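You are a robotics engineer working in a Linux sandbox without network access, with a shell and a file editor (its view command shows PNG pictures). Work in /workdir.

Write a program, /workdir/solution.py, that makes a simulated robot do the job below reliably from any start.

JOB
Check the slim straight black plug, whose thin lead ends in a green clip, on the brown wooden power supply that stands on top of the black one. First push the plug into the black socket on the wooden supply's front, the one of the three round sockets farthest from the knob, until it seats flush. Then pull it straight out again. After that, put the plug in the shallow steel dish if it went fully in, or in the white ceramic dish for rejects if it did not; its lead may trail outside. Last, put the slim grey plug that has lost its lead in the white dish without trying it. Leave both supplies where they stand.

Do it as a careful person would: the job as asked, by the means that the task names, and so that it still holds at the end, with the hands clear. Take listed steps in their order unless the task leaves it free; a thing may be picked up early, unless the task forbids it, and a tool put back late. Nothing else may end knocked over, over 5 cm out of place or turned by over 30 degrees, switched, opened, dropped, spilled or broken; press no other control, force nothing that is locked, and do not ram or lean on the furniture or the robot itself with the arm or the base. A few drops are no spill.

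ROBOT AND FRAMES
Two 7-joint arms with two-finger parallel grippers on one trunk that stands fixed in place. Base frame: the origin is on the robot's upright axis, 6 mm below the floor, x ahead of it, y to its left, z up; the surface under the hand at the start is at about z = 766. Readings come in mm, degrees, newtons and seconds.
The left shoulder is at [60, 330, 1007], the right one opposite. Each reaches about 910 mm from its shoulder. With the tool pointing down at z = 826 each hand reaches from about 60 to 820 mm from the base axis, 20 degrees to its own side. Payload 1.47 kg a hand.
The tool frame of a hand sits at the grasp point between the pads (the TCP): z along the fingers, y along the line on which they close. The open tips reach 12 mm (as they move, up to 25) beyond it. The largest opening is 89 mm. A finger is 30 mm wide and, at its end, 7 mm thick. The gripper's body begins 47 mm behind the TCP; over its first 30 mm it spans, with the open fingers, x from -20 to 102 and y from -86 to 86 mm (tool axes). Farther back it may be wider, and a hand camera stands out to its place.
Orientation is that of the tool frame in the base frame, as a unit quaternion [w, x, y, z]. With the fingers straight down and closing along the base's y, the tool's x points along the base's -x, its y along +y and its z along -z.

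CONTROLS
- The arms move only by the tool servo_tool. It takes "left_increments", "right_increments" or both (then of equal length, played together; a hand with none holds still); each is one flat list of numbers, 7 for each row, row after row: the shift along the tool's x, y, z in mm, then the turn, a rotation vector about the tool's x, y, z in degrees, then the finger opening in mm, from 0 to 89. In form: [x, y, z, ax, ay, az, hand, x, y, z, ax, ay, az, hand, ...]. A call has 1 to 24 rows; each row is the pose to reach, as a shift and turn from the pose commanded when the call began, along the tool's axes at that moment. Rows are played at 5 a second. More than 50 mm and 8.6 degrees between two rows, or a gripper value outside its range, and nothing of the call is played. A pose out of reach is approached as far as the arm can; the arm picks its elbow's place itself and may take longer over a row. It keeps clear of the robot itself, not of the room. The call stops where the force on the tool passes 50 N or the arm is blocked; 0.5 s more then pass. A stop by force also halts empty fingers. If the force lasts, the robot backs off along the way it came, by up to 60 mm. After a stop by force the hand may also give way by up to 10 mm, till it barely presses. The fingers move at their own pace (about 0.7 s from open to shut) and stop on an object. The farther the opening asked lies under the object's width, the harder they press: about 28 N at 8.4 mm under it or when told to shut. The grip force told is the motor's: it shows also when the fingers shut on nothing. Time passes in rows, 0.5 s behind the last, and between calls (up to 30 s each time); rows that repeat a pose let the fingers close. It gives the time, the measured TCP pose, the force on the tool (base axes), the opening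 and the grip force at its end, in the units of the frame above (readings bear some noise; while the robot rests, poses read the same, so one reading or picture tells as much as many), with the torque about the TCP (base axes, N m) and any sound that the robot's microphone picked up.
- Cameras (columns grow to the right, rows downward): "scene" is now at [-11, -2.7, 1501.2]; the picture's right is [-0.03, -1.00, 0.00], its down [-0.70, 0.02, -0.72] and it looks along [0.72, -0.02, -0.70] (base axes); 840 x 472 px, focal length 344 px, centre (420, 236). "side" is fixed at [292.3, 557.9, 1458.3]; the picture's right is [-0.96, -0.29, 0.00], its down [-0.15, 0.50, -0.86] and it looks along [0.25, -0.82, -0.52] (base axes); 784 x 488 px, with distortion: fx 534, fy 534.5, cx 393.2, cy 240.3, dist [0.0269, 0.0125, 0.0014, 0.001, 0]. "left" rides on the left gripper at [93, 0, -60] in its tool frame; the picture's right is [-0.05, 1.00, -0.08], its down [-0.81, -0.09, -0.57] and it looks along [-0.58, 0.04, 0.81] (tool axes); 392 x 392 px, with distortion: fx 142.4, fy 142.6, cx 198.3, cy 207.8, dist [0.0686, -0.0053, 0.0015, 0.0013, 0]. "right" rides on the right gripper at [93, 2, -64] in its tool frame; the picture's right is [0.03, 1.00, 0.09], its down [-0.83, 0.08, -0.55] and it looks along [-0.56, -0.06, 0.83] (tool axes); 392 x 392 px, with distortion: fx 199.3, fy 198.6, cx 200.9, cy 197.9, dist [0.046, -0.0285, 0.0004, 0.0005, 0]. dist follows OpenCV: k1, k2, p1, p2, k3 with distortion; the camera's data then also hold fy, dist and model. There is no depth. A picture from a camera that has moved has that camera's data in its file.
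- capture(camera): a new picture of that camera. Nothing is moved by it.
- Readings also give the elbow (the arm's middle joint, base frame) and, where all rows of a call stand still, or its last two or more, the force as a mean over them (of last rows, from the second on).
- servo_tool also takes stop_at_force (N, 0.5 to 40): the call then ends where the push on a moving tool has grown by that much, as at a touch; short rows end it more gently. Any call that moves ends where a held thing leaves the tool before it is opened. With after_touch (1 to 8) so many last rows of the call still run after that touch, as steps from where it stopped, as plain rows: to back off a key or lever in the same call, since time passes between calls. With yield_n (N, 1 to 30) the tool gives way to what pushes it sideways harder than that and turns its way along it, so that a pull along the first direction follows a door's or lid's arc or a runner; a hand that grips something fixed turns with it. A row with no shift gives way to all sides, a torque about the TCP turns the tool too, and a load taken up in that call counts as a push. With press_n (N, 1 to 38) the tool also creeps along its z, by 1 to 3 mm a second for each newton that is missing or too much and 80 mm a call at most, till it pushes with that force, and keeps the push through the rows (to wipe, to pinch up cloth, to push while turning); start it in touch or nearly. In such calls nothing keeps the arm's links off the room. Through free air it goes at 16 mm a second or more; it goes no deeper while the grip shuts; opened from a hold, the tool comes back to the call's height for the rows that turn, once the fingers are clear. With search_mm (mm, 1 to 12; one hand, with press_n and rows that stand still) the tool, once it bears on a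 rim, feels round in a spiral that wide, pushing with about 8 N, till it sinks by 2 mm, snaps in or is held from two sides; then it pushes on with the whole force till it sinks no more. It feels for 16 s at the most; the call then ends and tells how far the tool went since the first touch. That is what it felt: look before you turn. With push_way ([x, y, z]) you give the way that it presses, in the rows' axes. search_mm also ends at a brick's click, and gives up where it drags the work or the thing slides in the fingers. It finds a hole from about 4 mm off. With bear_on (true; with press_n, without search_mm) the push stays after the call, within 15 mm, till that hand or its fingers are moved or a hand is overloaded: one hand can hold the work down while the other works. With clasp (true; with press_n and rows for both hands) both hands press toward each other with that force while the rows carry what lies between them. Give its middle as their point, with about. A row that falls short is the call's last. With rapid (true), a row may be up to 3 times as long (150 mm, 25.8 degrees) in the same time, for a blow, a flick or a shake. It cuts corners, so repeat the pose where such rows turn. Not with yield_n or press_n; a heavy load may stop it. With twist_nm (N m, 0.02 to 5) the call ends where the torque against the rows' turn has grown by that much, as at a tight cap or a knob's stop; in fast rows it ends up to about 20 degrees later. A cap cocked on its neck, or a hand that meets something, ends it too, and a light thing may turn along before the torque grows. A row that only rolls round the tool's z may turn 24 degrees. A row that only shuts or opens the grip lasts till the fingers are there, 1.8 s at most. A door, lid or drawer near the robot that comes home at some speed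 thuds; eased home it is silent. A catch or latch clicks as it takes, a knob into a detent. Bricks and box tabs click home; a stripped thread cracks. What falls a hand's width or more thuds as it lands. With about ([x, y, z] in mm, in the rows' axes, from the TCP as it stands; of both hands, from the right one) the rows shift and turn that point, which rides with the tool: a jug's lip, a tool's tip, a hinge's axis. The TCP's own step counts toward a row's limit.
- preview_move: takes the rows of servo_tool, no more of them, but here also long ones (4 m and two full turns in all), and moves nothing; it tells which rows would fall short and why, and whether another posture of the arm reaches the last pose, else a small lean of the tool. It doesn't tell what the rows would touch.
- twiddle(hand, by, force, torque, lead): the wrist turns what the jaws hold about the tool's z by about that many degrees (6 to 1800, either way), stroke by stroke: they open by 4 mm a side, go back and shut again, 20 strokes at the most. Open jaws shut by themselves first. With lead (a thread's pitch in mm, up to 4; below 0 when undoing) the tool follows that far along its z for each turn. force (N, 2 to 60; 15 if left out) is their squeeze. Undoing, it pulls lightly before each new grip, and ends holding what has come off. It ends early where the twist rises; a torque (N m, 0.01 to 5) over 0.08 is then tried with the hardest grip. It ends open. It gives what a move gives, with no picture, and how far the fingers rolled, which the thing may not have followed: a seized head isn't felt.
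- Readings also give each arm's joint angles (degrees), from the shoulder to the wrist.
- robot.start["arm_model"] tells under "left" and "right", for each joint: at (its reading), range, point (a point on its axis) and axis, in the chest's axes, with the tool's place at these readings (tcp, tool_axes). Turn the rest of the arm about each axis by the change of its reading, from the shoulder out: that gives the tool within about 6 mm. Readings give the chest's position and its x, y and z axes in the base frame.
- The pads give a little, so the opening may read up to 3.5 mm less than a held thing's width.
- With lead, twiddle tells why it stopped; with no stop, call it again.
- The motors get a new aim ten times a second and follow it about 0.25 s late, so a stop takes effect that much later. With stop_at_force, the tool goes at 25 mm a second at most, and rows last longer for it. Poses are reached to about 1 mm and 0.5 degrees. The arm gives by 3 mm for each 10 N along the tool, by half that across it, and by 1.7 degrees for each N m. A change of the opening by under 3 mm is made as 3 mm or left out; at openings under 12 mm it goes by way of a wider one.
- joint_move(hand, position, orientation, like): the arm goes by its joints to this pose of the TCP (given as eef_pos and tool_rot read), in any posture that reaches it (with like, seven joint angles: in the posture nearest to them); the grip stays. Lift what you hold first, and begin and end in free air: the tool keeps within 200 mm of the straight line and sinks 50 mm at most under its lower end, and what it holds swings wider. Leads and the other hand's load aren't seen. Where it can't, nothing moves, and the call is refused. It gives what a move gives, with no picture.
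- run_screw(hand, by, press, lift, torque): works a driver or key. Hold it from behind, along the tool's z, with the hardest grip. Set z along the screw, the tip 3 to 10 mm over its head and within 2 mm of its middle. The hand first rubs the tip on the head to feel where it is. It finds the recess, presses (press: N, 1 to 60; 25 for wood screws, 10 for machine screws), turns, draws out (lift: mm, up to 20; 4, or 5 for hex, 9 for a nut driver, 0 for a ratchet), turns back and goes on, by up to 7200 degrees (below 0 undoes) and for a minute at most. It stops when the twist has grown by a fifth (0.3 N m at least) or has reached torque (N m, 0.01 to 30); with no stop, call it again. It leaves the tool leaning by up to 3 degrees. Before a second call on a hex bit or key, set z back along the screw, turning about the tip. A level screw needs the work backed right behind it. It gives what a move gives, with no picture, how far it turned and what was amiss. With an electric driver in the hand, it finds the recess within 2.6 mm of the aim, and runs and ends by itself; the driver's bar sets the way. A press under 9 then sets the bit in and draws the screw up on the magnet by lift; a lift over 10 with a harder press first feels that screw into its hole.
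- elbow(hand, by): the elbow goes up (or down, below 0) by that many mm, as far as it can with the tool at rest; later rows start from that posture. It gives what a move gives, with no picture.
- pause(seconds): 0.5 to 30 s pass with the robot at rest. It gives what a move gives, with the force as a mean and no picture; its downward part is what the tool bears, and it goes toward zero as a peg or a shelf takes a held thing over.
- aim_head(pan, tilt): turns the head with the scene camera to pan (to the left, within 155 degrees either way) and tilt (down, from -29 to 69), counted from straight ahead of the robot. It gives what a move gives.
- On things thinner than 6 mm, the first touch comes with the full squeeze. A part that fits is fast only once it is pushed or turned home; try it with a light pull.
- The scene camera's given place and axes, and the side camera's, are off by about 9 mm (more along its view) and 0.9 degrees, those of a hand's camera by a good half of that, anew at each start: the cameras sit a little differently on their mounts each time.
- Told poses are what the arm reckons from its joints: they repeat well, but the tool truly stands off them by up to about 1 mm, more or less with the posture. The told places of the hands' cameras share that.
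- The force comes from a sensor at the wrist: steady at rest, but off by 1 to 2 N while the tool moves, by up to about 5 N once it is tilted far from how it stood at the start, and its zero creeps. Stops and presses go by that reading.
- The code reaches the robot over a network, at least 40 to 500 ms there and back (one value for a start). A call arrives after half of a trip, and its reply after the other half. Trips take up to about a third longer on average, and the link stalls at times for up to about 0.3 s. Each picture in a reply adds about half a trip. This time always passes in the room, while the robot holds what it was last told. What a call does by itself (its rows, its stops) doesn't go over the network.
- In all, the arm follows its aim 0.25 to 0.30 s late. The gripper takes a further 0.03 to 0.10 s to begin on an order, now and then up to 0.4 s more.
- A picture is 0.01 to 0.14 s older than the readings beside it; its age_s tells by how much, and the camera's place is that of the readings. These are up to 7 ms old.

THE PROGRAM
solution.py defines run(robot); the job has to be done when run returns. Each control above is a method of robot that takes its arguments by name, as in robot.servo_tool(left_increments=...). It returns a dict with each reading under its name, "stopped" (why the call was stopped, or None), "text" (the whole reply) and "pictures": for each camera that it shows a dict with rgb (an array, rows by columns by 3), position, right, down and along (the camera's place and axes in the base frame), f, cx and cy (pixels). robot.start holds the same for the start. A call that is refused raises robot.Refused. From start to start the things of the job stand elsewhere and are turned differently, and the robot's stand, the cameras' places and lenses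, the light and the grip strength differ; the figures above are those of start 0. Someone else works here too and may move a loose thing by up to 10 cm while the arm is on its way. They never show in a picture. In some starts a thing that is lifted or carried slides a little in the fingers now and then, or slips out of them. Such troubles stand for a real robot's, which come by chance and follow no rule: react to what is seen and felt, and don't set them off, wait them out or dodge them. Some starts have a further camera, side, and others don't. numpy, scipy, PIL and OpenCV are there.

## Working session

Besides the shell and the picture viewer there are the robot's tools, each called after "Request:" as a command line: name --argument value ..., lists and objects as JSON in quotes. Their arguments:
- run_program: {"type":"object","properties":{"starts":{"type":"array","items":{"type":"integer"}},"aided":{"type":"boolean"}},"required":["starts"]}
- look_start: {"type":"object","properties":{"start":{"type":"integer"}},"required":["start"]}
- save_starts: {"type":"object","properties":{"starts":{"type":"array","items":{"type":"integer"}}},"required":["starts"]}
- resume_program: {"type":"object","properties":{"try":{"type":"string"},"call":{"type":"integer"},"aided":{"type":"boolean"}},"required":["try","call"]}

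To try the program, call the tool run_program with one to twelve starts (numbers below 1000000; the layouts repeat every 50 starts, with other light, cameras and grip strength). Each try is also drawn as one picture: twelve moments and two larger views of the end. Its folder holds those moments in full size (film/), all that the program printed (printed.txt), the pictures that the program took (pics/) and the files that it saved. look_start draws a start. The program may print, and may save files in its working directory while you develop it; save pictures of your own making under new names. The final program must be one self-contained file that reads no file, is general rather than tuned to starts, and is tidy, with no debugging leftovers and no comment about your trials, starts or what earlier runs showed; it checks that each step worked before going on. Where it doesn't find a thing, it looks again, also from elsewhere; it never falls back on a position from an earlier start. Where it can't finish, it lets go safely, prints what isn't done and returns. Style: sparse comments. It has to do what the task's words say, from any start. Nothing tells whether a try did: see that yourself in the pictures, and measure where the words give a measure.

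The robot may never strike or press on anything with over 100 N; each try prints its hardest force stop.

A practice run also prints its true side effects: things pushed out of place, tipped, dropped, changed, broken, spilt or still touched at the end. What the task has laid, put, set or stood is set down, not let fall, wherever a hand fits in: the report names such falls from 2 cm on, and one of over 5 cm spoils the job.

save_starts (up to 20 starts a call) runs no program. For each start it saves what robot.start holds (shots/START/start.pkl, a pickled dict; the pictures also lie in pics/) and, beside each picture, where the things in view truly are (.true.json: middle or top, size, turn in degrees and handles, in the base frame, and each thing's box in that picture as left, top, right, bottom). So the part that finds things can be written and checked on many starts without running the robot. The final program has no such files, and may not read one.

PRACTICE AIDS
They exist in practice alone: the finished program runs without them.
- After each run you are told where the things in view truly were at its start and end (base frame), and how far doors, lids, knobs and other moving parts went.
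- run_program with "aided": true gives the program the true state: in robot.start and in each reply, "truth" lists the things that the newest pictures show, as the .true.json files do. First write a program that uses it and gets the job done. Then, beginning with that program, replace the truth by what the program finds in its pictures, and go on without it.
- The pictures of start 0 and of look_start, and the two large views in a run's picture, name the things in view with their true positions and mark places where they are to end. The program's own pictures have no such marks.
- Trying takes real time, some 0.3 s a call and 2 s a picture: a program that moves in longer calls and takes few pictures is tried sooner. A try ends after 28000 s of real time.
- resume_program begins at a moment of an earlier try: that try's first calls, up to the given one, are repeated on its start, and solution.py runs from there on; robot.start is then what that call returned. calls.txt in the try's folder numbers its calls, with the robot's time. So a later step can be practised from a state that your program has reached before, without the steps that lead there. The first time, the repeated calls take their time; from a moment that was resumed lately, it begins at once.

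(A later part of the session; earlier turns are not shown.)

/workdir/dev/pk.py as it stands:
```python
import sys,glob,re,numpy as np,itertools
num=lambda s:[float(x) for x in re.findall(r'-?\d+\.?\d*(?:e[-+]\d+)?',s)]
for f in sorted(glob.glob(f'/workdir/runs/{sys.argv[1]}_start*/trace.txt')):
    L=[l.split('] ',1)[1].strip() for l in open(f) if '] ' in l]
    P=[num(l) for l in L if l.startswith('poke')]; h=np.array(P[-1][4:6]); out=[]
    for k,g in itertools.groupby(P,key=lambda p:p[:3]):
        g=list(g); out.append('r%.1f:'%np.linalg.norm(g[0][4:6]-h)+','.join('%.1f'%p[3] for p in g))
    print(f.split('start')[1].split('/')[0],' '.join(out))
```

```bash
cd /workdir && pk(){ awk -v a=$2 -v b=$3 '{n=substr($1,2)+0} n>=a && n<=b' runs/$1/trace.txt | grep -E "\] poke" | sed -E 's/.*poke \[0, [08], ([0-9]+)\] (\[[^]]*\]).*/\1\2/' | tr -s ' ' | tr '\n' ' '; echo; }; pk 032_start118 137 200; pk 032_start118 254 290;  pk 032_start119 138 230; grep -E "TRUTH (carried|pushed)" runs/032_start11[89]/trace.txt | cut -c28-190; awk '{n=substr($1,2)+0} n>=270 && n<=290' runs/032_start118/trace.txt | cut -c1-260
```

```text
0[0.25 7.66 0.07] 0[ 0.38 7.78 -0.02] 1[ 0.79 0.39 -0.6 ] 1[ 0.93 0.61 -0.25] 1[ 1.26 0.11 -0.14] 2[ 1.27 -1.15 0.44] 2[ 1.66 -1.25 1.21] 2[ 1.52 -0.49 0.8 ] 3[ 1.74 2.4 -1.67] 3[ 1.84 2.43 -2.14] 3[ 2.05 2.76 -2.25] 4[ 1.97 2.03 -0.91] 4[ 2.07 2.25 -0.64] 4[ 2.42 1.1 -0.13] 5[ 2.47 0.75 -2.32] 5[ 2.86 0.98 -1.58] 5[ 3.46 1.9 -2.84] 6[ 3.58 -0.54 -1.54] 6[ 4.33 -0.45 -2.16] 6[ 4.84 -0.33 -1.67] 7[ 5.12 -1.85 -0.36] 7[ 6.1 -0.6 -0.36] 
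0[1.43 7.7 0.66] 0[1.44 7.7 0.49] 1[ 2.22 0.19 -0.61] 1[ 7.24 -0.02 -0.2 ] 
0[ 1.8 7.8 -0.48] 0[ 1.82 7.83 -0.29] 1[ 2.41 0.08 -0.55] 1[ 2.54 0.48 -0.71] 1[ 2.66 0.51 -0.93] 2[ 3.05 -0.6 -0.03] 2[3.27 0.12 0.15] 2[ 3.32 0.4 -0.56] 3[ 3.47 -0.95 0.41] 3[ 3.6 -1.13 0.31] 3[ 3.67 -1.24 0.84] 4[3.78 1.22 1.15] 4[3.9 1.12 1.09] 4[4.1 1.82 1.04] 5[ 3.71 -0.51 1.68] 5[ 4.14 -0.18 1.49] 5[ 4.53 -0.53 1.69] 6[ 4.31 -0.98 -1.2 ] 6[ 4.65 -0.61 -1.21] 6[ 5.08 -0.61 -0.72] 7[ 4.73 2.11 -1.65] 7[ 4.91 2.9 -1.92] 7[ 5.74 2.93 -2.91] 8[ 6.3 2.68 -0.16] 8[ 7.44 3.48 -0.76] 
:[54 p17 t100]    TRUTH carried black [683.0, 11.0, 910.0] -90.0 90 in tool [-7.03 -0.21 26.76] fresh supply [814.0, -33.0, 928.0] -91.0
:[83 p18 t143]    TRUTH pushed black [720.0, 9.0, 912.0] -90.0 87 in tool [-8.2   0.13 27.17] fresh supply [819.0, -27.0, 928.0] -87.0
:[137 p25 t237]    TRUTH carried black [683.0, 10.0, 910.0] -91.0 92 in tool [-5.06  0.42 30.08] fresh supply [819.0, -29.0, 928.0] -87.0
:[254 p33 t451]    TRUTH carried black [683.0, 11.0, 910.0] -93.0 91 in tool [-8.99  0.7  30.07] fresh supply [821.0, -28.0, 928.0] -88.0
:[275 p34 t484]    TRUTH pushed black [724.0, 11.0, 911.0] -88.0 89 in tool [-10.6   -1.    30.48] fresh supply [822.0, -28.0, 928.0] -88.0
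:[55 p17 t105]    TRUTH carried black [737.0, -169.0, 922.0] -99.0 90 in tool [-9.48 -0.77 26.67] fresh supply [861.0, -235.0, 937.0] -100.0
:[81 p18 t142]    TRUTH pushed black [780.0, -180.0, 922.0] -101.0 87 in tool [-9.26 -0.4  26.64] fresh supply [872.0, -233.0, 938.0] -97.0
:[138 p25 t242]    TRUTH carried black [738.0, -171.0, 921.0] -101.0 92 in tool [-6.24 -0.92 30.67] fresh supply [871.0, -233.0, 937.0] -97.0
[270 p33 t479] feed 1.4 [ 7.74  0.64 -0.72] [-14.3  -3.1   1.3] [ 0.4 -1.2 24.8] 7.0
[271 p33 t480] feed 1.4 [ 7.8   0.59 -0.82] [-14.9  -2.2   0.3] [ 0.5 -1.2 24.9] 7.0
[272 p33 t481] feed 1.4 [ 8.    0.59 -0.82] [-16.7  -2.8   0.7] [ 0.8 -1.2 24.8] 7.0
[273 p33 t483]    >> servo_tool heard: snap | stops so far: 1, the hardest at 50 N | stopped in row 2 (right hand): the force on the tool passed its limit at 50 N (the readings are from after the stop); the commanded pose is now the measured one
[273 p33 t483] feed 1.4 [13.6 -2.3  0.8] [-3.4  0.2  0.7] [-0.9  0.   1.4] 7.0
[274 p33 t484]    >> servo_tool stops so far: 1, the hardest at 50 N
[274 p33 t484] feed 1.4 [13.63 -2.15  0.8 ] [-4.8 -0.7  0.7] [-0.3  0.3  2.5] 7.0
[275 p34 t484]    TRUTH pushed black [724.0, 11.0, 911.0] -88.0 89 in tool [-10.6   -1.    30.48] fresh supply [822.0, -28.0, 928.0] -88.0
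[276 p34 t486]    >> servo_tool stops so far: 1, the hardest at 50 N
[276 p34 t486] feed -2 [13.69 -2.25  0.75] [-1.9  1.6 -0.5] [-0.8  0.   2.7] 7.0
[277 p34 t488]    >> servo_tool stops so far: 1, the hardest at 50 N
[278 p34 t489]    >> servo_tool stops so far: 1, the hardest at 50 N
[279 p34 t493]    >> servo_tool stops so far: 1, the hardest at 50 N | stopped in row 18 (right hand): the force on the tool changed by as much as was asked; the commanded pose now lies on the row's line, as far along as the tool got
[279 p34 t493] panel touch 7.33
[280 p34 t494]    >> servo_tool stops so far: 1, the hardest at 50 N
[281 p34 t496]    >> servo_tool stops so far: 1, the hardest at 50 N
[281 p34 t496] grip 7.0 28.5
[282 p35 t496]    TRUTH gripped black [725.0, 11.0, 911.0] -88.0 89 in tool [-2.31  0.12 25.97] fresh supply [822.0, -27.0, 928.0] -88.0
[283 p35 t498]    >> servo_tool stops so far: 1, the hardest at 50 N
[283 p35 t498] feed -2.5 [12.87 -0.44 -0.2 ] [4.7 0.7 0.1] [-0.6 -0.7  0.9] 7.0
[284 p35 t499]    >> servo_tool stops so far: 1, the hardest at 50 N
[284 p35 t499] feed -2.5 [11.38 -1.77  0.06] [5.6 0.3 0. ] [-0.4 -0.6  1.1] 7.0
[285 p35 t500]    >> servo_tool stops so far: 1, the hardest at 50 N
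[285 p35 t500] feed -2.5 [ 8.98 -2.45 -0.34] [ 5.  -0.7  0. ] [-0.3 -0.3  1.1] 7.0
[286 p35 t501]    >> servo_tool stops so far: 1, the hardest at 50 N
[286 p35 t501] feed -2.5 [ 6.91 -2.48 -0.23] [ 5.6 -0.8  0.1] [-0.6 -0.1  0.9] 7.0
[287 p35 t502]    >> servo_tool stops so far: 1, the hardest at 50 N
[287 p35 t502] feed -2.5 [ 4.25 -2.05 -0.1 ] [ 4.8 -1.   0.1] [-0.4 -0.2  0.8] 7.0
[288 p35 t503]    >> servo_tool stops so far: 1, the hardest at 50 N
[288 p35 t503] feed -2.5 [ 1.21 -2.44 -0.23] [ 4.4 -0.6  0.3] [-0.3 -0.2  0.6] 7.0
[289 p35 t505]    >> servo_tool stops so far: 1, the hardest at 50 N
[289 p35 t505] feed -7 [-3.36 -2.85 -0.46] [ 9.1  1.2 -0.1] [-0.3 -0.5  0.6] 7.0
[290 p35 t506]    >> servo_tool heard: pop | stops so far: 1, the hardest at 50 N
[290 p35 t506] feed -7 [-16.18   0.09   0.29] [-0.2  0.1  0.1] [-0.2  0.   0.1] 7.0
```

```bash
cd /workdir && sed -n '170,180p' runs/032_start114/calls.txt | cut -c1-100; cat > solution.py <<'EOF'
import numpy as np, pickle
from scipy.spatial.transform import Rotation
def turn(a,d): return Rotation.from_rotvec(np.multiply(a,d),degrees=True).as_matrix()
def q(h,l): return np.roll(Rotation.from_matrix(turn([0,0,1],h)@turn([0,1,0],-l)@np.diag([1,-1,-1])).as_quat(),1).tolist()
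def run(robot):
    s=robot.start; print(s['right_joint angles'],s['right_eef_pos'])
    p=np.array(s['right_eef_pos'])
    for pos,ori,like in (((p+[0,0,20]).tolist(),q(45,10),[-24,20,63,108,-20,54,2]),([410,-200,1000],q(80,15),[-85,65,122,135,-44,78,-23])):
        try:
            r=robot.joint_move(hand='right',position=pos,orientation=ori,like=like); print(r['right_joint angles'],r['right_finger_gap'],r['clock'],[l for l in r['text'].split('\n') if not l.startswith(('left','right','chest','head','clock'))])
        except robot.Refused as e: print('REF',e)
EOF
python dev/pk.py 022
```

```text
170 254.7 s servo_tool
171 255.7 s servo_tool
172 258.9 s servo_tool
173 261.3 s servo_tool
174 263.3 s servo_tool
175 266.4 s servo_tool
176 269.2 s servo_tool
177 272.5 s servo_tool
178 275.4 s servo_tool
179 275.5 s capture
180 276.4 s servo_tool
54 r8.9:0.6,0.6 r0.0:10.2
57 r7.7:0.8,0.8 r0.6:2.3,2.2 r0.3:1.5,10.1
61 r10.4:1.3,1.3 r3.5:1.2,1.2 r2.6:1.5,1.6 r4.8:1.6,1.4 r5.3:1.5,1.5 r2.4:1.8,1.9 r0.0:11.0
62 r7.3:1.9,1.9 r1.1:2.8,2.8 r1.8:2.8,2.8 r2.0:2.2,2.2 r2.6:2.1,2.1 r3.6:2.1,2.1 r1.5:2.3,2.4 r2.2:2.1,2.1 r4.0:2.1,2.1 r2.4:2.2,2.4 r3.4:2.1,2.1 r3.8:2.4,2.4 r4.9:2.2,2.2 r4.5:2.5,2.5 r3.6:2.3,2.2 r4.6:2.5,2.3 r0.4:9.2,11.4
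63 r8.6:1.4,1.3 r0.0:10.5
64 r10.0:1.1,1.0 r1.7:1.4,1.6 r3.3:1.2,1.2 r0.0:10.5
65 r8.8:2.9,3.0 r0.0:12.3
66 r8.4:0.6,0.7 r0.0:10.2
67 r9.2:0.2,0.2 r1.3:0.7,0.7 r0.0:9.7
68 r8.1:1.6,1.7 r0.2:3.2,2.5 r1.0:2.3,1.6 r0.0:11.4
69 r9.7:0.3,0.2 r1.0:0.8,9.2
```

Request:
resume_program --try "032_start114" --call 176

```text
start 114: the program ran to its end; ended at 274 s after 2 calls; force stops 0; side effects: none; picture: runs/033_start114/film.png
truly, at the start (base frame, mm): straight black plug middle [474.0, -17.0, 772.0], turned 0.0 degrees; wooden power supply middle [807.0, -64.0, 941.0], turned -93.0 degrees; steel parts dish middle [285.0, -63.0, 777.0], turned 37.0 degrees; straight grey plug middle [404.0, 76.0, 771.0], turned -88.0 degrees; white solvent dish middle [365.0, 147.0, 784.0], turned -96.0 degrees
truly, at the end (base frame, mm): straight black plug middle [462.0, -6.0, 772.0], turned 17.0 degrees; wooden power supply middle [806.0, -65.0, 941.0], turned -91.0 degrees; steel parts dish middle [285.0, -63.0, 777.0], turned 37.0 degrees; straight grey plug middle [404.0, 76.0, 771.0], turned -88.0 degrees; white solvent dish middle [365.0, 147.0, 784.0], turned -96.0 degrees; green test clip middle [385.0, -221.0, 772.0], turned -141.0 degrees; thin green-clip lead middle [496.0, -98.0, 780.0]; flux tub middle [544.0, -39.0, 784.0], turned -51.0 degrees; iron temperature wheel middle [627.0, -115.0, 786.0], turned to 25.0 degrees (shut -125.0, open 125.0); wooden supply knob middle [712.0, -105.0, 928.0], turned to -135.0 degrees (shut -135.0, open 135.0); transistor heat sink middle [302.0, -426.0, 770.0], turned -109.0 degrees; large screwdriver middle [713.0, -376.0, 778.0], turned -15.0 degrees; black meter lead middle [676.0,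 -180.0, 770.0]; soldering iron middle [687.0, -117.0, 779.0], turned 0.0 degrees; voltage knob middle [712.0, -87.0, 818.0], turned to -135.0 degrees (shut -135.0, open 135.0); tweezer leaf middle [705.0, -182.0, 776.0], turned to 3.2 degrees (shut 0.0, open 3.0)
truly, parts that move: wooden supply knob turns from -135 (shut) to 135 (open) degrees: -135 at the start, -135 to -135 on the way, -135 at the end; voltage knob turns from -135 (shut) to 135 (open) degrees: -135 at the start, -135 to -135 on the way, -135 at the end; tweezer leaf turns from 0 (shut) to 3 (open) degrees: 3.2 at the start, 3.2 to 3.2 on the way, 3.2 at the end; nipper handle turns from 0 (shut) to 30 (open) degrees: 29.8 at the start, 29.8 to 29.8 on the way, 29.8 at the end; multimeter dial turns from -150 (shut) to 150 (open) degrees: -60 at the start, -60 to -60 on the way, -60 at the end; iron temperature wheel turns from -125 (shut) to 125 (open) degrees: 25 at the start, 25 to 25 on the way, 25 at the end
[-19.8, 55.5, 78.6, 139.8, 35.4, -75.8, -7.2] [516.5, -20.4, 935.8]
[-22.9, 17.7, 61.6, 110.2, -17.8, 52.1, 1.1] 0.0 271.8 []
[-85.8, 64.5, 122.0, 134.9, -44.3, 78.0, -23.0] 0.0 273.9 []
```

```bash
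cd /workdir; ls; ls dev; wc -l dev/motion.py dev/vision.py; cat mk.sh; cat dev/rep.py; cat dev/final.py
```

```text
dev
mk.sh
pics
runs
shots
solution.py
start0
tab.py
v
ba.pkl
cal.py
data.py
e1.py
e2.py
e3.py
e4.py
e5.py
e6.py
e7.py
e8.py
e9.py
fd.py
final.py
final_025.py
geo.py
ins.py
it.sh
jt.py
lib0.py
mg.py
motion.py
motion_v1.py
motion_v2.py
motion_v3.py
pk.py
rep.py
sheet.py
sl.py
sm.sh
sn.py
t1.pkl
t1.py
t2.py
t3.py
t4.py
t5.py
t6.py
t7.py
t8.py
vision.py
vision_v2.py
vision_v3.py
wrap.py
x1.py
x2.py
x3.py
x4.py
x5.py
x6.py
x7.py
x8.py
  626 dev/motion.py
  287 dev/vision.py
  913 total
#!/bin/sh
cd /workdir && cat dev/vision.py dev/motion.py $1 dev/wrap.py > solution.py && python -c "import solution"
class F:
    def __init__(s,n): s.n=n; s.t=open(n).read()
    def __call__(s,a,b):
        assert s.t.count(a)==1,(s.t.count(a),a)
        s.t=s.t.replace(a,b); open(s.n,'w').write(s.t)
    def between(s,a,b,new):
        i=s.t.index(a); j=s.t.index(b,i); s.t=s.t[:i]+new+s.t[j:]; open(s.n,'w').write(s.t)
v=F('/workdir/dev/vision.py'); m=F('/workdir/dev/motion.py')
import re, ast, sys
src = open('/workdir/dev/vision.py').read() + open('/workdir/dev/motion.py').read()
out = [l for l in src.split('\n') if not re.match(r'\s*(trace|peek)\(', l) and not re.match(r'\s*self\.pokes\b', l)]
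text = '\n'.join(out).rstrip('\n') + '\n'
ast.parse(text)
assert not re.search(r'trace|peek|pokes\b|truth', text), re.findall(r'.*(?:trace|peek|pokes\b|truth).*', text)
for i, l in enumerate(text.split('\n')):
    if len(l) > 120: print('long', i + 1, len(l))
open('/workdir/solution.py', 'w').write(text)
print('lines', text.count('\n'))
```

```bash
cd /workdir; sed -n 1,420p dev/motion.py
```

```text
def tool_axes(heading, lean):
    """The tool pointing down, leaning towards heading, with its camera on the upper side."""
    return turn(Z, heading) @ turn(Y, -lean) @ np.diag([1, -1, -1])


def nearest_turn(degrees, period=360):
    return (degrees + period / 2) % period - period / 2


def facing(point):
    """A heading of the right hand over this point at which its arm stays clear of the trunk."""
    return np.clip(90 + (380 - point[0]) / 5, 90, 120)


def middle(thing, pose):
    return pose[:3] - thing.length / 2 * ahead(pose[3]) if isinstance(thing, Plug) else pose


def grasp_pose(plug, pose, heading, lean):
    """Where the hand pinches a lying plug, with its fingertips on the ground."""
    axes = tool_axes(heading, lean)
    front, rear = CORNERS @ axes.T
    way = ahead(heading)
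    if lean == GRIP_LEAN:
        place = pose[:3] - (front @ way + BARE_LENGTH) * way
    else:
        place = middle(plug, pose) - (rear @ way + (10 if lean else 15)) * way
    return place - (rear[2] + plug.radius) * Z, axes


class Setback(Exception):
    """A step did not work and may be tried again."""


class Slipped(Setback):
    """The held plug left the fingers."""


class Hand:
    def __init__(self, robot, readings, seen, side):
        self.robot, self.readings, self.seen, self.side = robot, readings, seen, side
        self.opening = 89
        self.load = None
        self.mount = np.zeros(3)
        self.sounds = ''

    def read(self, name):
        return np.array(self.readings[f'{self.side}_{name}'], float)

    @property
    def place(self):
        return self.read('eef_pos')

    @property
    def axes(self):
        return Rotation.from_quat(np.roll(self.read('tool_rot'), -1)).as_matrix()

    @property
    def force(self):
        return self.read('wrist_force')

    @property
    def gap(self):
        return float(self.read('finger_gap'))

    def view(self):
        self.readings.update(self.robot.capture(camera=self.side))
        return View(self.readings['pictures'][self.side], self.axes @ self.mount)

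    def rows(self, place, axes, step, degrees):
        way = np.r_[(place - self.place) @ self.axes,
                    Rotation.from_matrix(self.axes.T @ axes).as_rotvec(degrees=True)]
        count = int(max(np.linalg.norm(way[:3]) / step, np.linalg.norm(way[3:]) / degrees)) + 1
        return [[*way * (row + 1) / count, self.opening] for row in range(count)]

    def send(self, control, rows, **options):
        return control(**{f'{self.side}_increments': np.ravel(rows[:24]).tolist()}, **options)

    def can_reach(self, place, axes):
        return 'fall short' not in self.send(self.robot.preview_move, self.rows(place, axes, 60, 10))['text']

    def move(self, place=None, axes=None, opening=None, step=45, still=0, **options):
        """Go in a straight line; tells whether the move was stopped."""
        place = self.place if place is None else place
        axes = self.axes if axes is None else axes
        self.opening = self.opening if opening is None else opening
        for _ in range(4):
            rows = self.rows(place, axes, step, 8)
            reply = self.send(self.robot.servo_tool, rows + rows[-1:] * still, **options)
            self.readings.update(reply)
            self.sounds += ' '.join(line for line in reply['text'].splitlines() if 'heard' in line)
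            if self.load and self.gap < 3.5:
                lost = self.load.plug
                self.release()
                raise Slipped(f'the {lost.name} left the fingers')
            if reply['stopped'] or len(rows) <= 24:
                break
        return bool(reply['stopped'])

    def shift(self, way, **options):
        return self.move(self.place + way, **options)

    def go(self, place, axes, opening=None, within=3):
        """Move through free air and make sure that the pose was reached."""
        for _ in range(3):
            stopped = self.move(place, axes, opening)
            off = np.linalg.norm(self.place - place) + 30 * np.linalg.norm(self.axes - axes)
            if off < within or stopped:
                break
        if off > max(within, 6):
            raise Setback(f'the {self.side} hand did not reach {np.round(place)}')

    def touch(self, way, step=0.8, force=3):
        return self.shift(way, step=step, stop_at_force=force)

    def press(self, way, force, still, **options):
        self.move(still=still, press_n=force, push_way=(way @ self.axes).tolist(), **options)

    def lower(self, place, axes):
        """Feel the way down to a pose on the ground; tells how far above it the hand met something."""
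        if not self.move(place + 8 * Z, axes, step=3, stop_at_force=4):
            self.move(place + 7 * Z, axes)
        if not self.touch((place[2] - self.place[2] - 10) * Z):
            raise Setback('the hand found no ground')
        return self.place[2] - place[2]

    def grip(self, load):
        self.move(opening=0, still=3)
        trace('grip', self.gap, self.read('gripper_force'))
        if not 5 < self.gap < 11.5:
            self.release()
            raise Setback(f'the fingers missed the {load.plug.name}')
        self.load = load

    def release(self):
        if self.load:
            self.seen[self.load.plug] = self.place + self.axes @ self.load.middle
        self.load = None
        self.move(opening=15, still=2)


class Job:
    def __init__(self, robot):
        self.robot = robot
        self.readings = dict(robot.start)
        self.seen = {}
        self.left, self.right = (Hand(robot, self.readings, self.seen, side) for side in ('left', 'right'))
        self.table = ROUGH_TABLE
        self.supply = None
        self.first_shots, self.first_seen, self.doubted = [], {}, {}
        self.taken = set()
        self.bumps = []
        self.tries = 0
        self.seated = False

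    # Getting about

    def on_table(self, point, height=0):
        return np.array([point[0], point[1], self.table + height])

    def rise(self, height=SAFE_HEIGHT):
        if self.right.place[2] < self.table + height - 5:
            self.right.move(self.on_table(self.right.place, height), step=25)

    def unwind(self):
        """Raise the right hand and bring its arm into the posture that reaches all of the work."""
        hand = self.right
        axes = tool_axes(80, 15)
        self.rise()
        hand.move(RIGHT_REST, axes)
        trace('rest', hand.read('joint angles'))
        if abs(hand.read('joint angles') - ELBOW_OUT).max() > 8:
            orientation = np.roll(Rotation.from_matrix(axes).as_quat(), 1).tolist()
            with contextlib.suppress(self.robot.Refused):
                self.readings.update(self.robot.joint_move(hand='right', position=RIGHT_REST.tolist(),
                                                           orientation=orientation, like=ELBOW_OUT))
            trace('unwound', hand.read('joint angles'))

    # Looking

    def spot_supply(self):
        places = grid(np.arange(500, 950, 8), np.arange(-450, 350, 8), [ROUGH_TABLE + SOCKET_HEIGHT])
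        for pan, tilt, yaws in ((-3, 46, 15), (-25, 38, 45), (20, 38, 45)):
            self.robot.aim_head(pan=pan, tilt=tilt)
            view = View(self.robot.capture(camera='scene')['pictures']['scene'])
            pose, score = find_stack(view, places, span(yaws, 15), False)
            trace('scene stack', pose, score)
            if score > 0.7:
                return pose
        raise Setback('the wooden supply was not found')

    def find_supply(self):
        hand = self.right
        self.left.move(LEFT_REST, tool_axes(180, 0))
        hand.move(np.array([330, -380, 1200]), tool_axes(90, 0))
        pose = self.spot_supply()

        def look_from(offset, lean, opening):
            hand.move(pose[:3] + turn(Z, pose[3]) @ offset, tool_axes(pose[3], lean), opening, still=2)
            return hand.view()

        hand.mount = np.zeros(3)
        places = pose[:3] + grid(span(85, 5), span(40, 5), span(25, 5))
        pose, score = find_stack(look_from([-210, -40, 50], 75, 89), places, [pose[3]], True)
        trace('hand stack', pose, score)
        if score < 0.6:
            raise Setback('the hand camera does not show the wooden supply')
        shots = [(look_from(offset, 65, opening), (hand.place, hand.axes), hand.gap)
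                 for offset, opening in (([-150, -30, 0], 89), ([-105, -30, -35], 50))]
        hand.mount, score = find_mount(shots)
        trace('mount', hand.mount, score)
        views = [view for view, *_ in shots]
        for view in views:
            view.eye += hand.axes @ hand.mount
        pose[:3] += hand.axes @ hand.mount
        pose, _ = fit_front(views[:1], pose, True)
        pose, score = fit_front(views + [look_from([-100, 30, -35], 65, 20)], pose, True)
        trace('front', pose, score)
        hand.shift(-80 * ahead(pose[3]) + 50 * Z)
        if score < FRONT_SCORE:
            raise Setback('the sockets were not found')
        self.supply, self.table = pose, pose[2] - SOCKET_HEIGHT
        self.unwind()

    def look_down(self, point, height, back):
        """A picture from above with the point ahead of the fingers, taken clear of the supplies."""
        place, heading = self.on_table(point, height), facing(point)
        if point[0] > self.supply[0] - 130:
            place[0], heading = min(point[0], self.supply[0] - 110 + back), 0
        self.rise()
        self.right.move(place - back * ahead(heading), tool_axes(heading, 33))
        return self.right.view()

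    def sightings(self, view, thing, centre, reach, headings=ALL_ROUND, grounds=(WOOD, CLOTH), count=1):
        """Likely poses of a thing near centre with their scores, the best first."""
        if isinstance(thing, Plug):
            centre = self.on_table(centre, thing.radius)
            return ranked(found for ground in grounds
                          for found in find_plugs(view, thing, ground, centre, reach, headings, count))
        places = self.on_table(centre) + grid(span(reach, 3), span(reach, 3), [0]).reshape(-1, 3)
        if thing is WHITE:
            # The steel dish's bright floor looks much like the white dish.
            apart = np.linalg.norm(places - self.seen[STEEL], axis=1)
            places = places[apart >= min(STEEL.radius, apart.max())]
        return [find_dish(view, thing, places, headings)]

    def sweep(self):
        """Pictures of the table from above, each with the middle and the reach of what it shows."""
        areas = [([440, y], 220) for y in (150, -20, -190, -360)] + [(self.supply[:2] - [90, 0], 130)]
        return [(self.look_down(centre, 190, 130), centre, reach) for centre, reach in areas]

    def is_clutter(self, thing, pose, score):
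        """Whether what looks like a plug lay there already when the plug was still elsewhere."""
        place = middle(thing, pose)
        if isinstance(thing, Dish) or np.linalg.norm(place - self.first_seen.get(thing, place)) < 25:
            return False
        view, *_ = min(self.first_shots, key=lambda shot: np.linalg.norm(place[:2] - shot[1]))
        before = self.sightings(view, thing, place, 8, [pose[3]])[0][1]
        trace('  clutter?', place[:2], score, before)
        return before > score - 0.2

    def spot(self, thing, shots, grounds=(WOOD, CLOTH), count=5):
        found = ranked(sighting for view, centre, reach in shots
                       for sighting in self.sightings(view, thing, centre, reach, ALL_ROUND, grounds, count))
        trace('spot', thing.name, *[(p[:2].round().tolist(), round(float(q), 2)) for p, q in found[:4]])
        return (middle(thing, pose) for pose, score in found if not self.is_clutter(thing, pose, score))

    def survey(self):
        self.first_shots = self.sweep()
        for thing in (STEEL, WHITE, GREY, BLACK):
            self.seen[thing] = next(self.spot(thing, self.first_shots[:-1], [WOOD], 2))
            if isinstance(thing, Dish):
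                self.locate(thing)

    def guesses(self, thing):
        last = self.seen[thing]
        yield last
        yield from itertools.islice(self.spot(thing, [(self.look_down(last, 170, 140), last, 150)]), 3)
        yield from itertools.islice(self.spot(thing, self.sweep()), 6)

    def locate(self, thing):
        """Look for a thing where it was last seen, then around there, then all over the table."""
        for guess in self.guesses(thing):
            view = self.look_down(guess, 110, 80)
            for pose, score in self.sightings(view, thing, guess, 45, count=2):
                trace('locate', thing.name, pose, score)
                if score > thing.score and not self.is_clutter(thing, pose, score):
                    self.seen[thing] = middle(thing, pose)
                    self.first_seen.setdefault(thing, self.seen[thing])
                    for dish in {STEEL, WHITE} - {thing}:
                        place, score = self.sightings(view, dish, pose, 150)[0]
                        if score > dish.score:
                            self.seen[dish] = place
                    return pose
        raise Setback(f'the {thing.name} was not found')

    def confirm(self, thing, pose, headings):
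        """The thing's pose from close by; where the hand's shadow hides it, two like sightings from above will do."""
        close, score = self.sightings(self.right.view(), thing, middle(thing, pose), 6, headings)[0]
        trace('close', thing.name, close - pose, score)
        if score > 0.5 and abs(close - pose).max() < 7:
            return close
        if abs(self.doubted.pop(thing, 0) - pose).max() < 4:
            return pose
        self.doubted[thing] = pose
        raise Setback(f'the {thing.name} is no longer seen where it was')

    def lies_in(self, plug, dish):
        centre = self.on_table(self.locate(dish), DISH_FLOOR + plug.radius)
        area = grid(span(dish.radius, 1), span(dish.radius, 1), [0])[:, :, 0]
        inside = np.linalg.norm(area, axis=-1) < dish.floor_radius - 5
        colours = self.look_down(centre, 85, 65).sample(centre + area)
        floor = blur(shades(colours * 200 / np.median(colours[inside] + 1)), 2)[inside] @ plug.tint
        trace('in dish', plug.name, dish.name, floor.max() - np.median(floor))
        return floor.max() - np.median(floor) > 1

    # Picking up and setting down

    def clashes(self, plug, place, axes):
        """How many points of the hand would lie inside known things at this pose."""
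        points = place + HAND_POINTS @ axes.T
        rounds = [(self.seen[dish], dish.radius + 2, dish.height + 2) for dish in (STEEL, WHITE)]
        rounds += [(self.seen[GREY if plug is BLACK else BLACK], 22, 10)] + [(bump, 30, 10) for bump in self.bumps]
        count = sum(np.sum((np.linalg.norm(points[:, :2] - centre[:2], axis=1) < radius)
                           & (points[:, 2] < self.table + height)) for centre, radius, height in rounds)
        local = (points - self.supply[:3]) @ supply_axes(self.supply)
        return count + TOO_CLOSE * np.sum(((local > [-28, -190, -200]) & (local < [200, 35, CASE_TOP + 10])).all(1))

    def pick(self, plug, pose, heading, lean):
        hand = self.right
        place, axes = grasp_pose(plug, pose, heading, lean)
        hand.go(place + 45 * Z, axes, 22)
        hand.move(place + 22 * Z, axes, step=4, stop_at_force=4)
        close = self.confirm(plug, pose, [pose[3]])
        place, axes = grasp_pose(plug, close, heading + close[3] - pose[3], lean)
        hand.opening = 19
        height = hand.lower(place, axes)
        trace('touch', hand.place - place)
        if height > 7:
            self.bumps.append(middle(plug, close))
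            raise Setback(f'something is in the way beside the {plug.name}')
        points = np.array([close[:3], middle(plug, close)]) + height * Z - hand.place
        hand.grip(Load(plug, *points @ hand.axes * [1, 0, 1], lean))
        self.taken.add(plug)
        peek('gripped')
        self.rise()

    def pick_from_above(self, plug, pose, best_heading):
        """Take a plug only to carry it; tells the heading of the hand."""
        off = nearest_turn(pose[3] - best_heading, 180)
        offs = [off] if abs(off) < 60 else [off, off - np.sign(off) * 180]
        grasps = [(best_heading + off, lean) for off in offs for lean in (0, 20, 40)]
        counts = {grasp: self.clashes(plug, *grasp_pose(plug, pose, *grasp)) for grasp in grasps}
        trace('grasps', counts)
        for grasp in sorted(grasps, key=counts.get):
            if counts[grasp] < TOO_CLOSE and self.right.can_reach(*grasp_pose(plug, pose, *grasp)):
                self.pick(plug, pose, *grasp)
                return grasp[0]
        raise Setback(f'the hand cannot get at the {plug.name}')

    def set_down(self, spot, heading, dish=None):
        hand = self.right
        plug, tip, centre, lean = hand.load
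        axes = tool_axes(heading, min(lean, dish.lean) if dish else lean)
        lowest = min((axes @ tip)[2] - 2, (axes @ CORNERS[1])[2])
        place = self.on_table(spot - axes @ centre, (DISH_FLOOR if dish else 0) - lowest)
        hand.go(place + 55 * Z, axes)
        if dish:
            hand.move(place + (dish.height + 6) * Z, axes, step=4, stop_at_force=4)
            self.confirm(dish, spot, heading + span(100, 10))
        peek('over')
        if hand.lower(place, axes) > 25:
            raise Setback(f'something is in the way under the {plug.name}')
        trace('set down', hand.place - place)
        hand.shift(1.5 * Z)
        hand.release()
        self.rise()

    def lay_down(self, heading=90):
        """Lay the held plug on the table where the leaning hand has room to take it from behind."""
        plug = self.right.load.plug

        def cost(spot):
            tips = [spot + plug.length / 2 * ahead(heading) + side * X for side in (-12, 12)]
            count = sum(self.clashes(plug, *grasp_pose(plug, tip, heading, GRIP_LEAN)) for tip in tips)
            return count, np.linalg.norm(spot - self.first_seen[plug])

        spots = self.first_seen[plug] + grid(np.arange(-60, 31, 15), span(60, 15), [0]).reshape(-1, 3)
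        self.rise()
        self.set_down(min(spots, key=cost), heading)

    def take_black(self):
        """Get the black plug into the fingers so that its pin stands out ahead of them."""
        hand = self.right
        if hand.load:
            self.lay_down()
        for _ in range(4):
            self.unwind()
            pose = self.locate(BLACK)
            grasp = grasp_pose(BLACK, pose, pose[3], GRIP_LEAN)
            trace('clashes', self.clashes(BLACK, *grasp))
            if abs(nearest_turn(pose[3] - 55)) < 75 and not self.clashes(BLACK, *grasp) and hand.can_reach(*grasp):
                self.pick(BLACK, pose, pose[3], GRIP_LEAN)
                return
            spin = np.clip(nearest_turn(80 - pose[3]), -90, 90)
            self.lay_down(self.pick_from_above(BLACK, pose, 45 - spin / 2) + spin)
        raise Setback('there is no room to take the black plug from behind')

    # Trying the plug

    @contextlib.contextmanager
    def supply_held(self):
        """Bear down on the wooden supply with the left hand, as it slides under a light push."""
        hand = self.left
        spot = self.supply[:3] + supply_axes(self.supply) @ [28, -6, CASE_TOP]
        x, y = spot[:2] - LEFT_SHOULDER
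        reach, heading = np.hypot(x, y), np.degrees(np.arctan2(y, x))
        axes = tool_axes(heading - 12, 72) @ turn(Z, -30)
```

```bash
cd /workdir; sed -n 420,626p dev/motion.py; cat dev/wrap.py
```

```text
        axes = tool_axes(heading - 12, 72) @ turn(Z, -30)
        place = spot - axes @ CORNERS[1]
        halfway = np.array([430, 220, 1130]), tool_axes(-100, 30)
        hand.move(*halfway, 0)
        try:
            hand.go(place + 25 * Z - 120 * axes[:, 2], axes)
            hand.go(place + 14 * Z, axes, within=14)
            idle = hand.force
            if not hand.touch(-24 * Z, 1.2, 4):
                raise Setback('the left hand did not meet the top of the supply')
            # The arm pushes outward as it bears down, so the push leans back a little.
            down = turn(Z, heading) @ turn(Y, np.interp(reach, [750, 930], [12, 5])) @ -Z
            for moment in (19500, 17000, 15000):
                force = min(moment / reach, 26)
                hand.press(down, force, 11, bear_on=True)
                trace('left press', force, hand.force - idle, hand.place - place)
                if (hand.force - idle)[2] > 0.7 * force:
                    break
            else:
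                raise Setback('the supply is not held down')
            yield
        finally:
            hand.shift(50 * Z, step=6)
            hand.move(place + 30 * Z - 120 * axes[:, 2], axes)
            hand.move(*halfway)
            hand.move(LEFT_REST, tool_axes(180, 0))

    @property
    def way_in(self):
        return ahead(self.supply[3])

    @property
    def pin(self):
        """Where the held plug's tip is, counted from the socket: inward, to the left and up."""
        hand = self.right
        return (hand.place + hand.axes @ hand.load.tip - self.supply[:3]) @ turn(Z, self.supply[3])

    def aim_pin(self, spot, within=3):
        frame = turn(Z, self.supply[3])
        axes = frame @ turn(X, PLUG_ROLL) @ tool_axes(0, GRIP_LEAN)
        self.right.go(self.supply[:3] + frame @ spot - axes @ self.right.load.tip, axes, within=within)

    def poke(self, depth, force):
        """Feel straight ahead, at most to this depth; tells the depth reached."""
        self.right.touch((depth - self.pin[0]) * self.way_in, 0.6, force)
        trace('poke', [0, 8 * (depth == 9), self.pokes], self.pin, self.right.force)
        return self.pin[0]

    def enter_socket(self):
        """Poke at the likeliest spots until the pin goes in; dragging it would turn the plug in the fingers."""
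        self.aim_pin([-7, 8, 0])
        self.pokes = 0
        misses = [max(self.poke(9, 2.5), self.poke(9, 2.5))]
        spots = grid([0], span(7, 0.25), span(7, 0.25)).reshape(-1, 3)
        odds = (1 + np.sum((spots @ turn(X, PLUG_ROLL) / [1, 1.8, 2.8]) ** 2, axis=1)) ** -2
        while len(misses) < 30 and (panel := np.median(misses[-5:] + misses[:1])) < 5:
            self.pokes += 1
            spot = spots[odds.argmax()]
            self.right.shift((panel - 3 - self.pin[0]) * self.way_in)
            self.aim_pin(spot + (panel - 3) * X, 0.8)
            for force in (2.5, 6, 6):
                if not 0.35 < abs(self.poke(panel + 13, force) - panel) < 5:
                    break
            if self.pin[0] > panel + 5:
                return True
            misses.append(min(self.pin[0], panel + 0.3))
            for tried, width in ((self.pin, 1.3), (spot, 0.5)):
                odds *= 1 - 0.97 * np.exp(-(np.linalg.norm((spots - tried)[:, 1:], axis=1) / width) ** 4)
        return False

    def feed(self, distance, idle):
        """Step along the socket's axis, giving way to sideways forces; tells the push on the socket."""
        hand, way = self.right, self.way_in
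        sideways = np.cross(np.cross(way, hand.force - idle), way)
        hand.shift(distance * way + 0.25 * sideways * (np.linalg.norm(sideways) > 1), still=1)
        trace('feed', distance, self.pin, hand.force - idle, self.left.force, hand.gap)
        return (idle - hand.force) @ way

    def push_home(self, idle):
        """Push until the plug snaps in or goes no farther, then ease off."""
        for _ in range(24):
            snapped = 'snap' in self.right.sounds
            if self.feed(1.4, idle) > MOST_PUSH or snapped:
                break
        peek('pushed')
        for _ in range(16):
            if self.feed(-2, idle) < 5:
                break

    def regrip(self, load, place):
        """Take the plug in the socket anew, deeper in the fingers and close to the panel."""
        hand = self.right
        deeper = 7 * Z @ tool_axes(0, GRIP_LEAN)
        hand.release()
        hand.go(place - hand.axes @ deeper - 4 * self.way_in, hand.axes)
        hand.touch(18 * self.way_in)
        trace('panel touch', (hand.place - place) @ self.way_in)
        hand.shift(-1.5 * self.way_in)
        hand.grip(load._replace(tip=load.tip + deeper, middle=load.middle + deeper))
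        peek('gripped')

    def pull_out(self, load, place, idle):
        hand = self.right
        for _ in range(4):
            with contextlib.suppress(Setback):
                if 'snap' in hand.sounds or not hand.load:
                    self.regrip(load, place)
                for _ in range(30):
                    self.feed(-2.5 if self.pin[0] > 2 else -7, idle)
                    if self.pin[0] < -12:
                        return
            if 'pop' in hand.sounds:
                break
        raise Setback('the black plug did not come out with the hand')

    def plug_and_unplug(self):
        hand = self.right
        views = []
        for depth in (-70, -24):
            self.aim_pin(depth * X)
            views.append(hand.view())
        peek('carried')
        pose, score = fit_front(views, self.supply, False)
        trace('refit', pose, score)
        if score < FRONT_SCORE:
            raise Setback('the sockets are no longer where they were')
        self.supply, idle = pose, hand.force
        if self.enter_socket():
            load, place, hand.sounds = hand.load, hand.place, ''
            try:
                with contextlib.suppress(Slipped):
                    self.push_home(idle)
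                self.pull_out(load, place, idle)
            finally:
                self.seated = 'snap' in hand.sounds or 'pop' in hand.sounds
        self.tries += 1

    def try_black(self):
        hand = self.right
        while not self.seated and self.tries < MOST_TRIES:
            self.take_black()
            self.rise(170)
            self.aim_pin(-160 * X)
            clear = hand.place
            with self.supply_held():
                try:
                    self.plug_and_unplug()
                finally:
                    hand.move(clear, step=12)
            hand.move(clear + 20 * Z, tool_axes(45, 10))
            trace('turned down', hand.read('joint angles'))
            trace('SEATED' if self.seated else 'NOT SEATED')
        if self.seated and not hand.load and 'pop' not in hand.sounds:
            raise Setback('the black plug is still in the socket')
        print('The black plug went fully in.' if self.seated else 'The black plug did not go fully in.')

    # Sorting

    def sort(self, plug):
        dish = STEEL if plug is BLACK and self.seated else WHITE
        if not self.right.load:
            self.unwind()
            if plug in self.taken and self.lies_in(plug, dish):
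                return
            pose = self.locate(plug)
            self.pick_from_above(plug, pose, facing(pose) - 30)
        spot = self.locate(dish)
        self.set_down(spot, facing(spot), dish)
        if not self.lies_in(plug, dish):
            raise Setback(f'the {plug.name} is not in the {dish.name}')

    def check_dishes(self):
        self.sort(BLACK)
        self.sort(GREY)

    def withdraw(self):
        if self.right.load:
            self.lay_down()
        self.rise(220)

    def persist(self, step):
        """Run a step, again after each setback; tells whether it was done in the end."""
        for attempt in range(7):
            try:
                if attempt:
                    self.unwind()
                step()
                return True
            except (Setback, self.robot.Refused) as trouble:
                print('Setback:', trouble)
                trace('SETBACK', trouble)
        return False


def run(robot):
    job = Job(robot)
    steps = [('find the socket', job.find_supply),
             ('find the plugs and the dishes', job.survey),
             ('push the black plug in and pull it out', job.try_black),
             ('put the black plug in its dish', lambda: job.sort(BLACK)),
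             ('put the grey plug in the white dish', lambda: job.sort(GREY)),
             ('see that both plugs are still in their dishes', job.check_dishes)]
    while steps and job.persist(steps[0][1]):
        steps.pop(0)
    if not job.persist(job.withdraw):
        steps.append(('let go and move clear', None))
    print('Not done: ' + '; '.join(name for name, _ in steps) + '.' if steps else 'Done.')


# ---- development wrapper ----
import pickle, sys, traceback, time
np.set_printoptions(precision=2, suppress=True, linewidth=200, legacy='1.25')
_P = None
class _Proxy:
    def __init__(s, r):
        s.r = r; s.start = r.start; s.Refused = r.Refused; s.st = dict(r.start); s.T = {}; s.log = []; s.J = []; s.n = 0; s.out = open('trace.txt', 'w'); s.note(r.start)
    def note(s, o):
        s.st.update(o)
        t = o.get('truth')
        if t and o.get('pictures'):
            for x in (t['things'] if isinstance(t, dict) else t): s.T[x['name']] = dict(x, n=s.n)
    def pose(s, h):
        return np.array(s.st[h + '_eef_pos'], float), Rotation.from_quat(np.roll(s.st[h + '_tool_rot'], -1)).as_matrix()
    def __getattr__(s, name):
        def call(tag=None, **kw):
            o = getattr(s.r, name)(**kw); s.n += 1; s.note(o)
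            ex = [l for l in o['text'].split('\n') if l and not l.startswith(('left', 'right', 'chest', 'head', 'clock'))]
            if name != 'capture': s.J.append((s.n, sys._getframe(2).f_code.co_name + '/' + sys._getframe(3).f_code.co_name, {h: (s.pose(h), s.st[h + '_joint angles'], s.st[h + '_elbow']) for h in ('left', 'right')}))
            if name == 'capture':
                f = sys._getframe(1); names = []
                while f and len(names) < 3: names.append(f.f_code.co_name); f = f.f_back
                s.log.append(dict(tag=tag or '/'.join(names), n=s.n, cam=kw['camera'], pic=o['pictures'][kw['camera']], L=s.pose('left'), R=s.pose('right'), T=dict(s.T), gap=(s.st['left_finger_gap'], s.st['right_finger_gap'])))
            elif ex and 'as much as was asked' not in ex[0] and name != 'preview_move': trace('   >>', name, ' | '.join(ex)[:330])
            return {k: v for k, v in o.items() if k != 'truth'}
        return call
def trace(*a):
    print(f"[{_P.n} p{len(_P.log) - 1} t{_P.st['clock']:.0f}]", *[round(float(x), 2) if isinstance(x, (float, np.floating)) else x for x in a], file=_P.out, flush=True)
def peek(tag):
    if 'truth' not in _P.start: return
    _P.capture(tag=tag, camera='right'); p, R = _P.pose('right')
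    t = min((_P.T[n] for n in ('straight black plug', 'straight grey plug') if n in _P.T), key=lambda t: np.linalg.norm(t['centre'] - p))
    w = _P.T['wooden power supply']
    trace('   TRUTH', tag, t['name'][9:14], t['centre'], t['yaw'], t['tilt'], 'in tool', (t['centre'] - p) @ R, 'fresh' if t['n'] == _P.n else 'OLD', 'supply', w['centre'], w['yaw'])
_run = run
def run(robot):
    global _P
    _P = _Proxy(robot); t0 = time.process_time()
    try: _run(_P)
    except SystemError: pass
    except Exception: trace(traceback.format_exc()[-600:]); print(traceback.format_exc()[-200:])
    trace('end cpu', time.process_time() - t0)
    pickle.dump(_P.J, open('joints.pkl', 'wb'))
    pickle.dump(_P.log, open('log.pkl', 'wb'))
```

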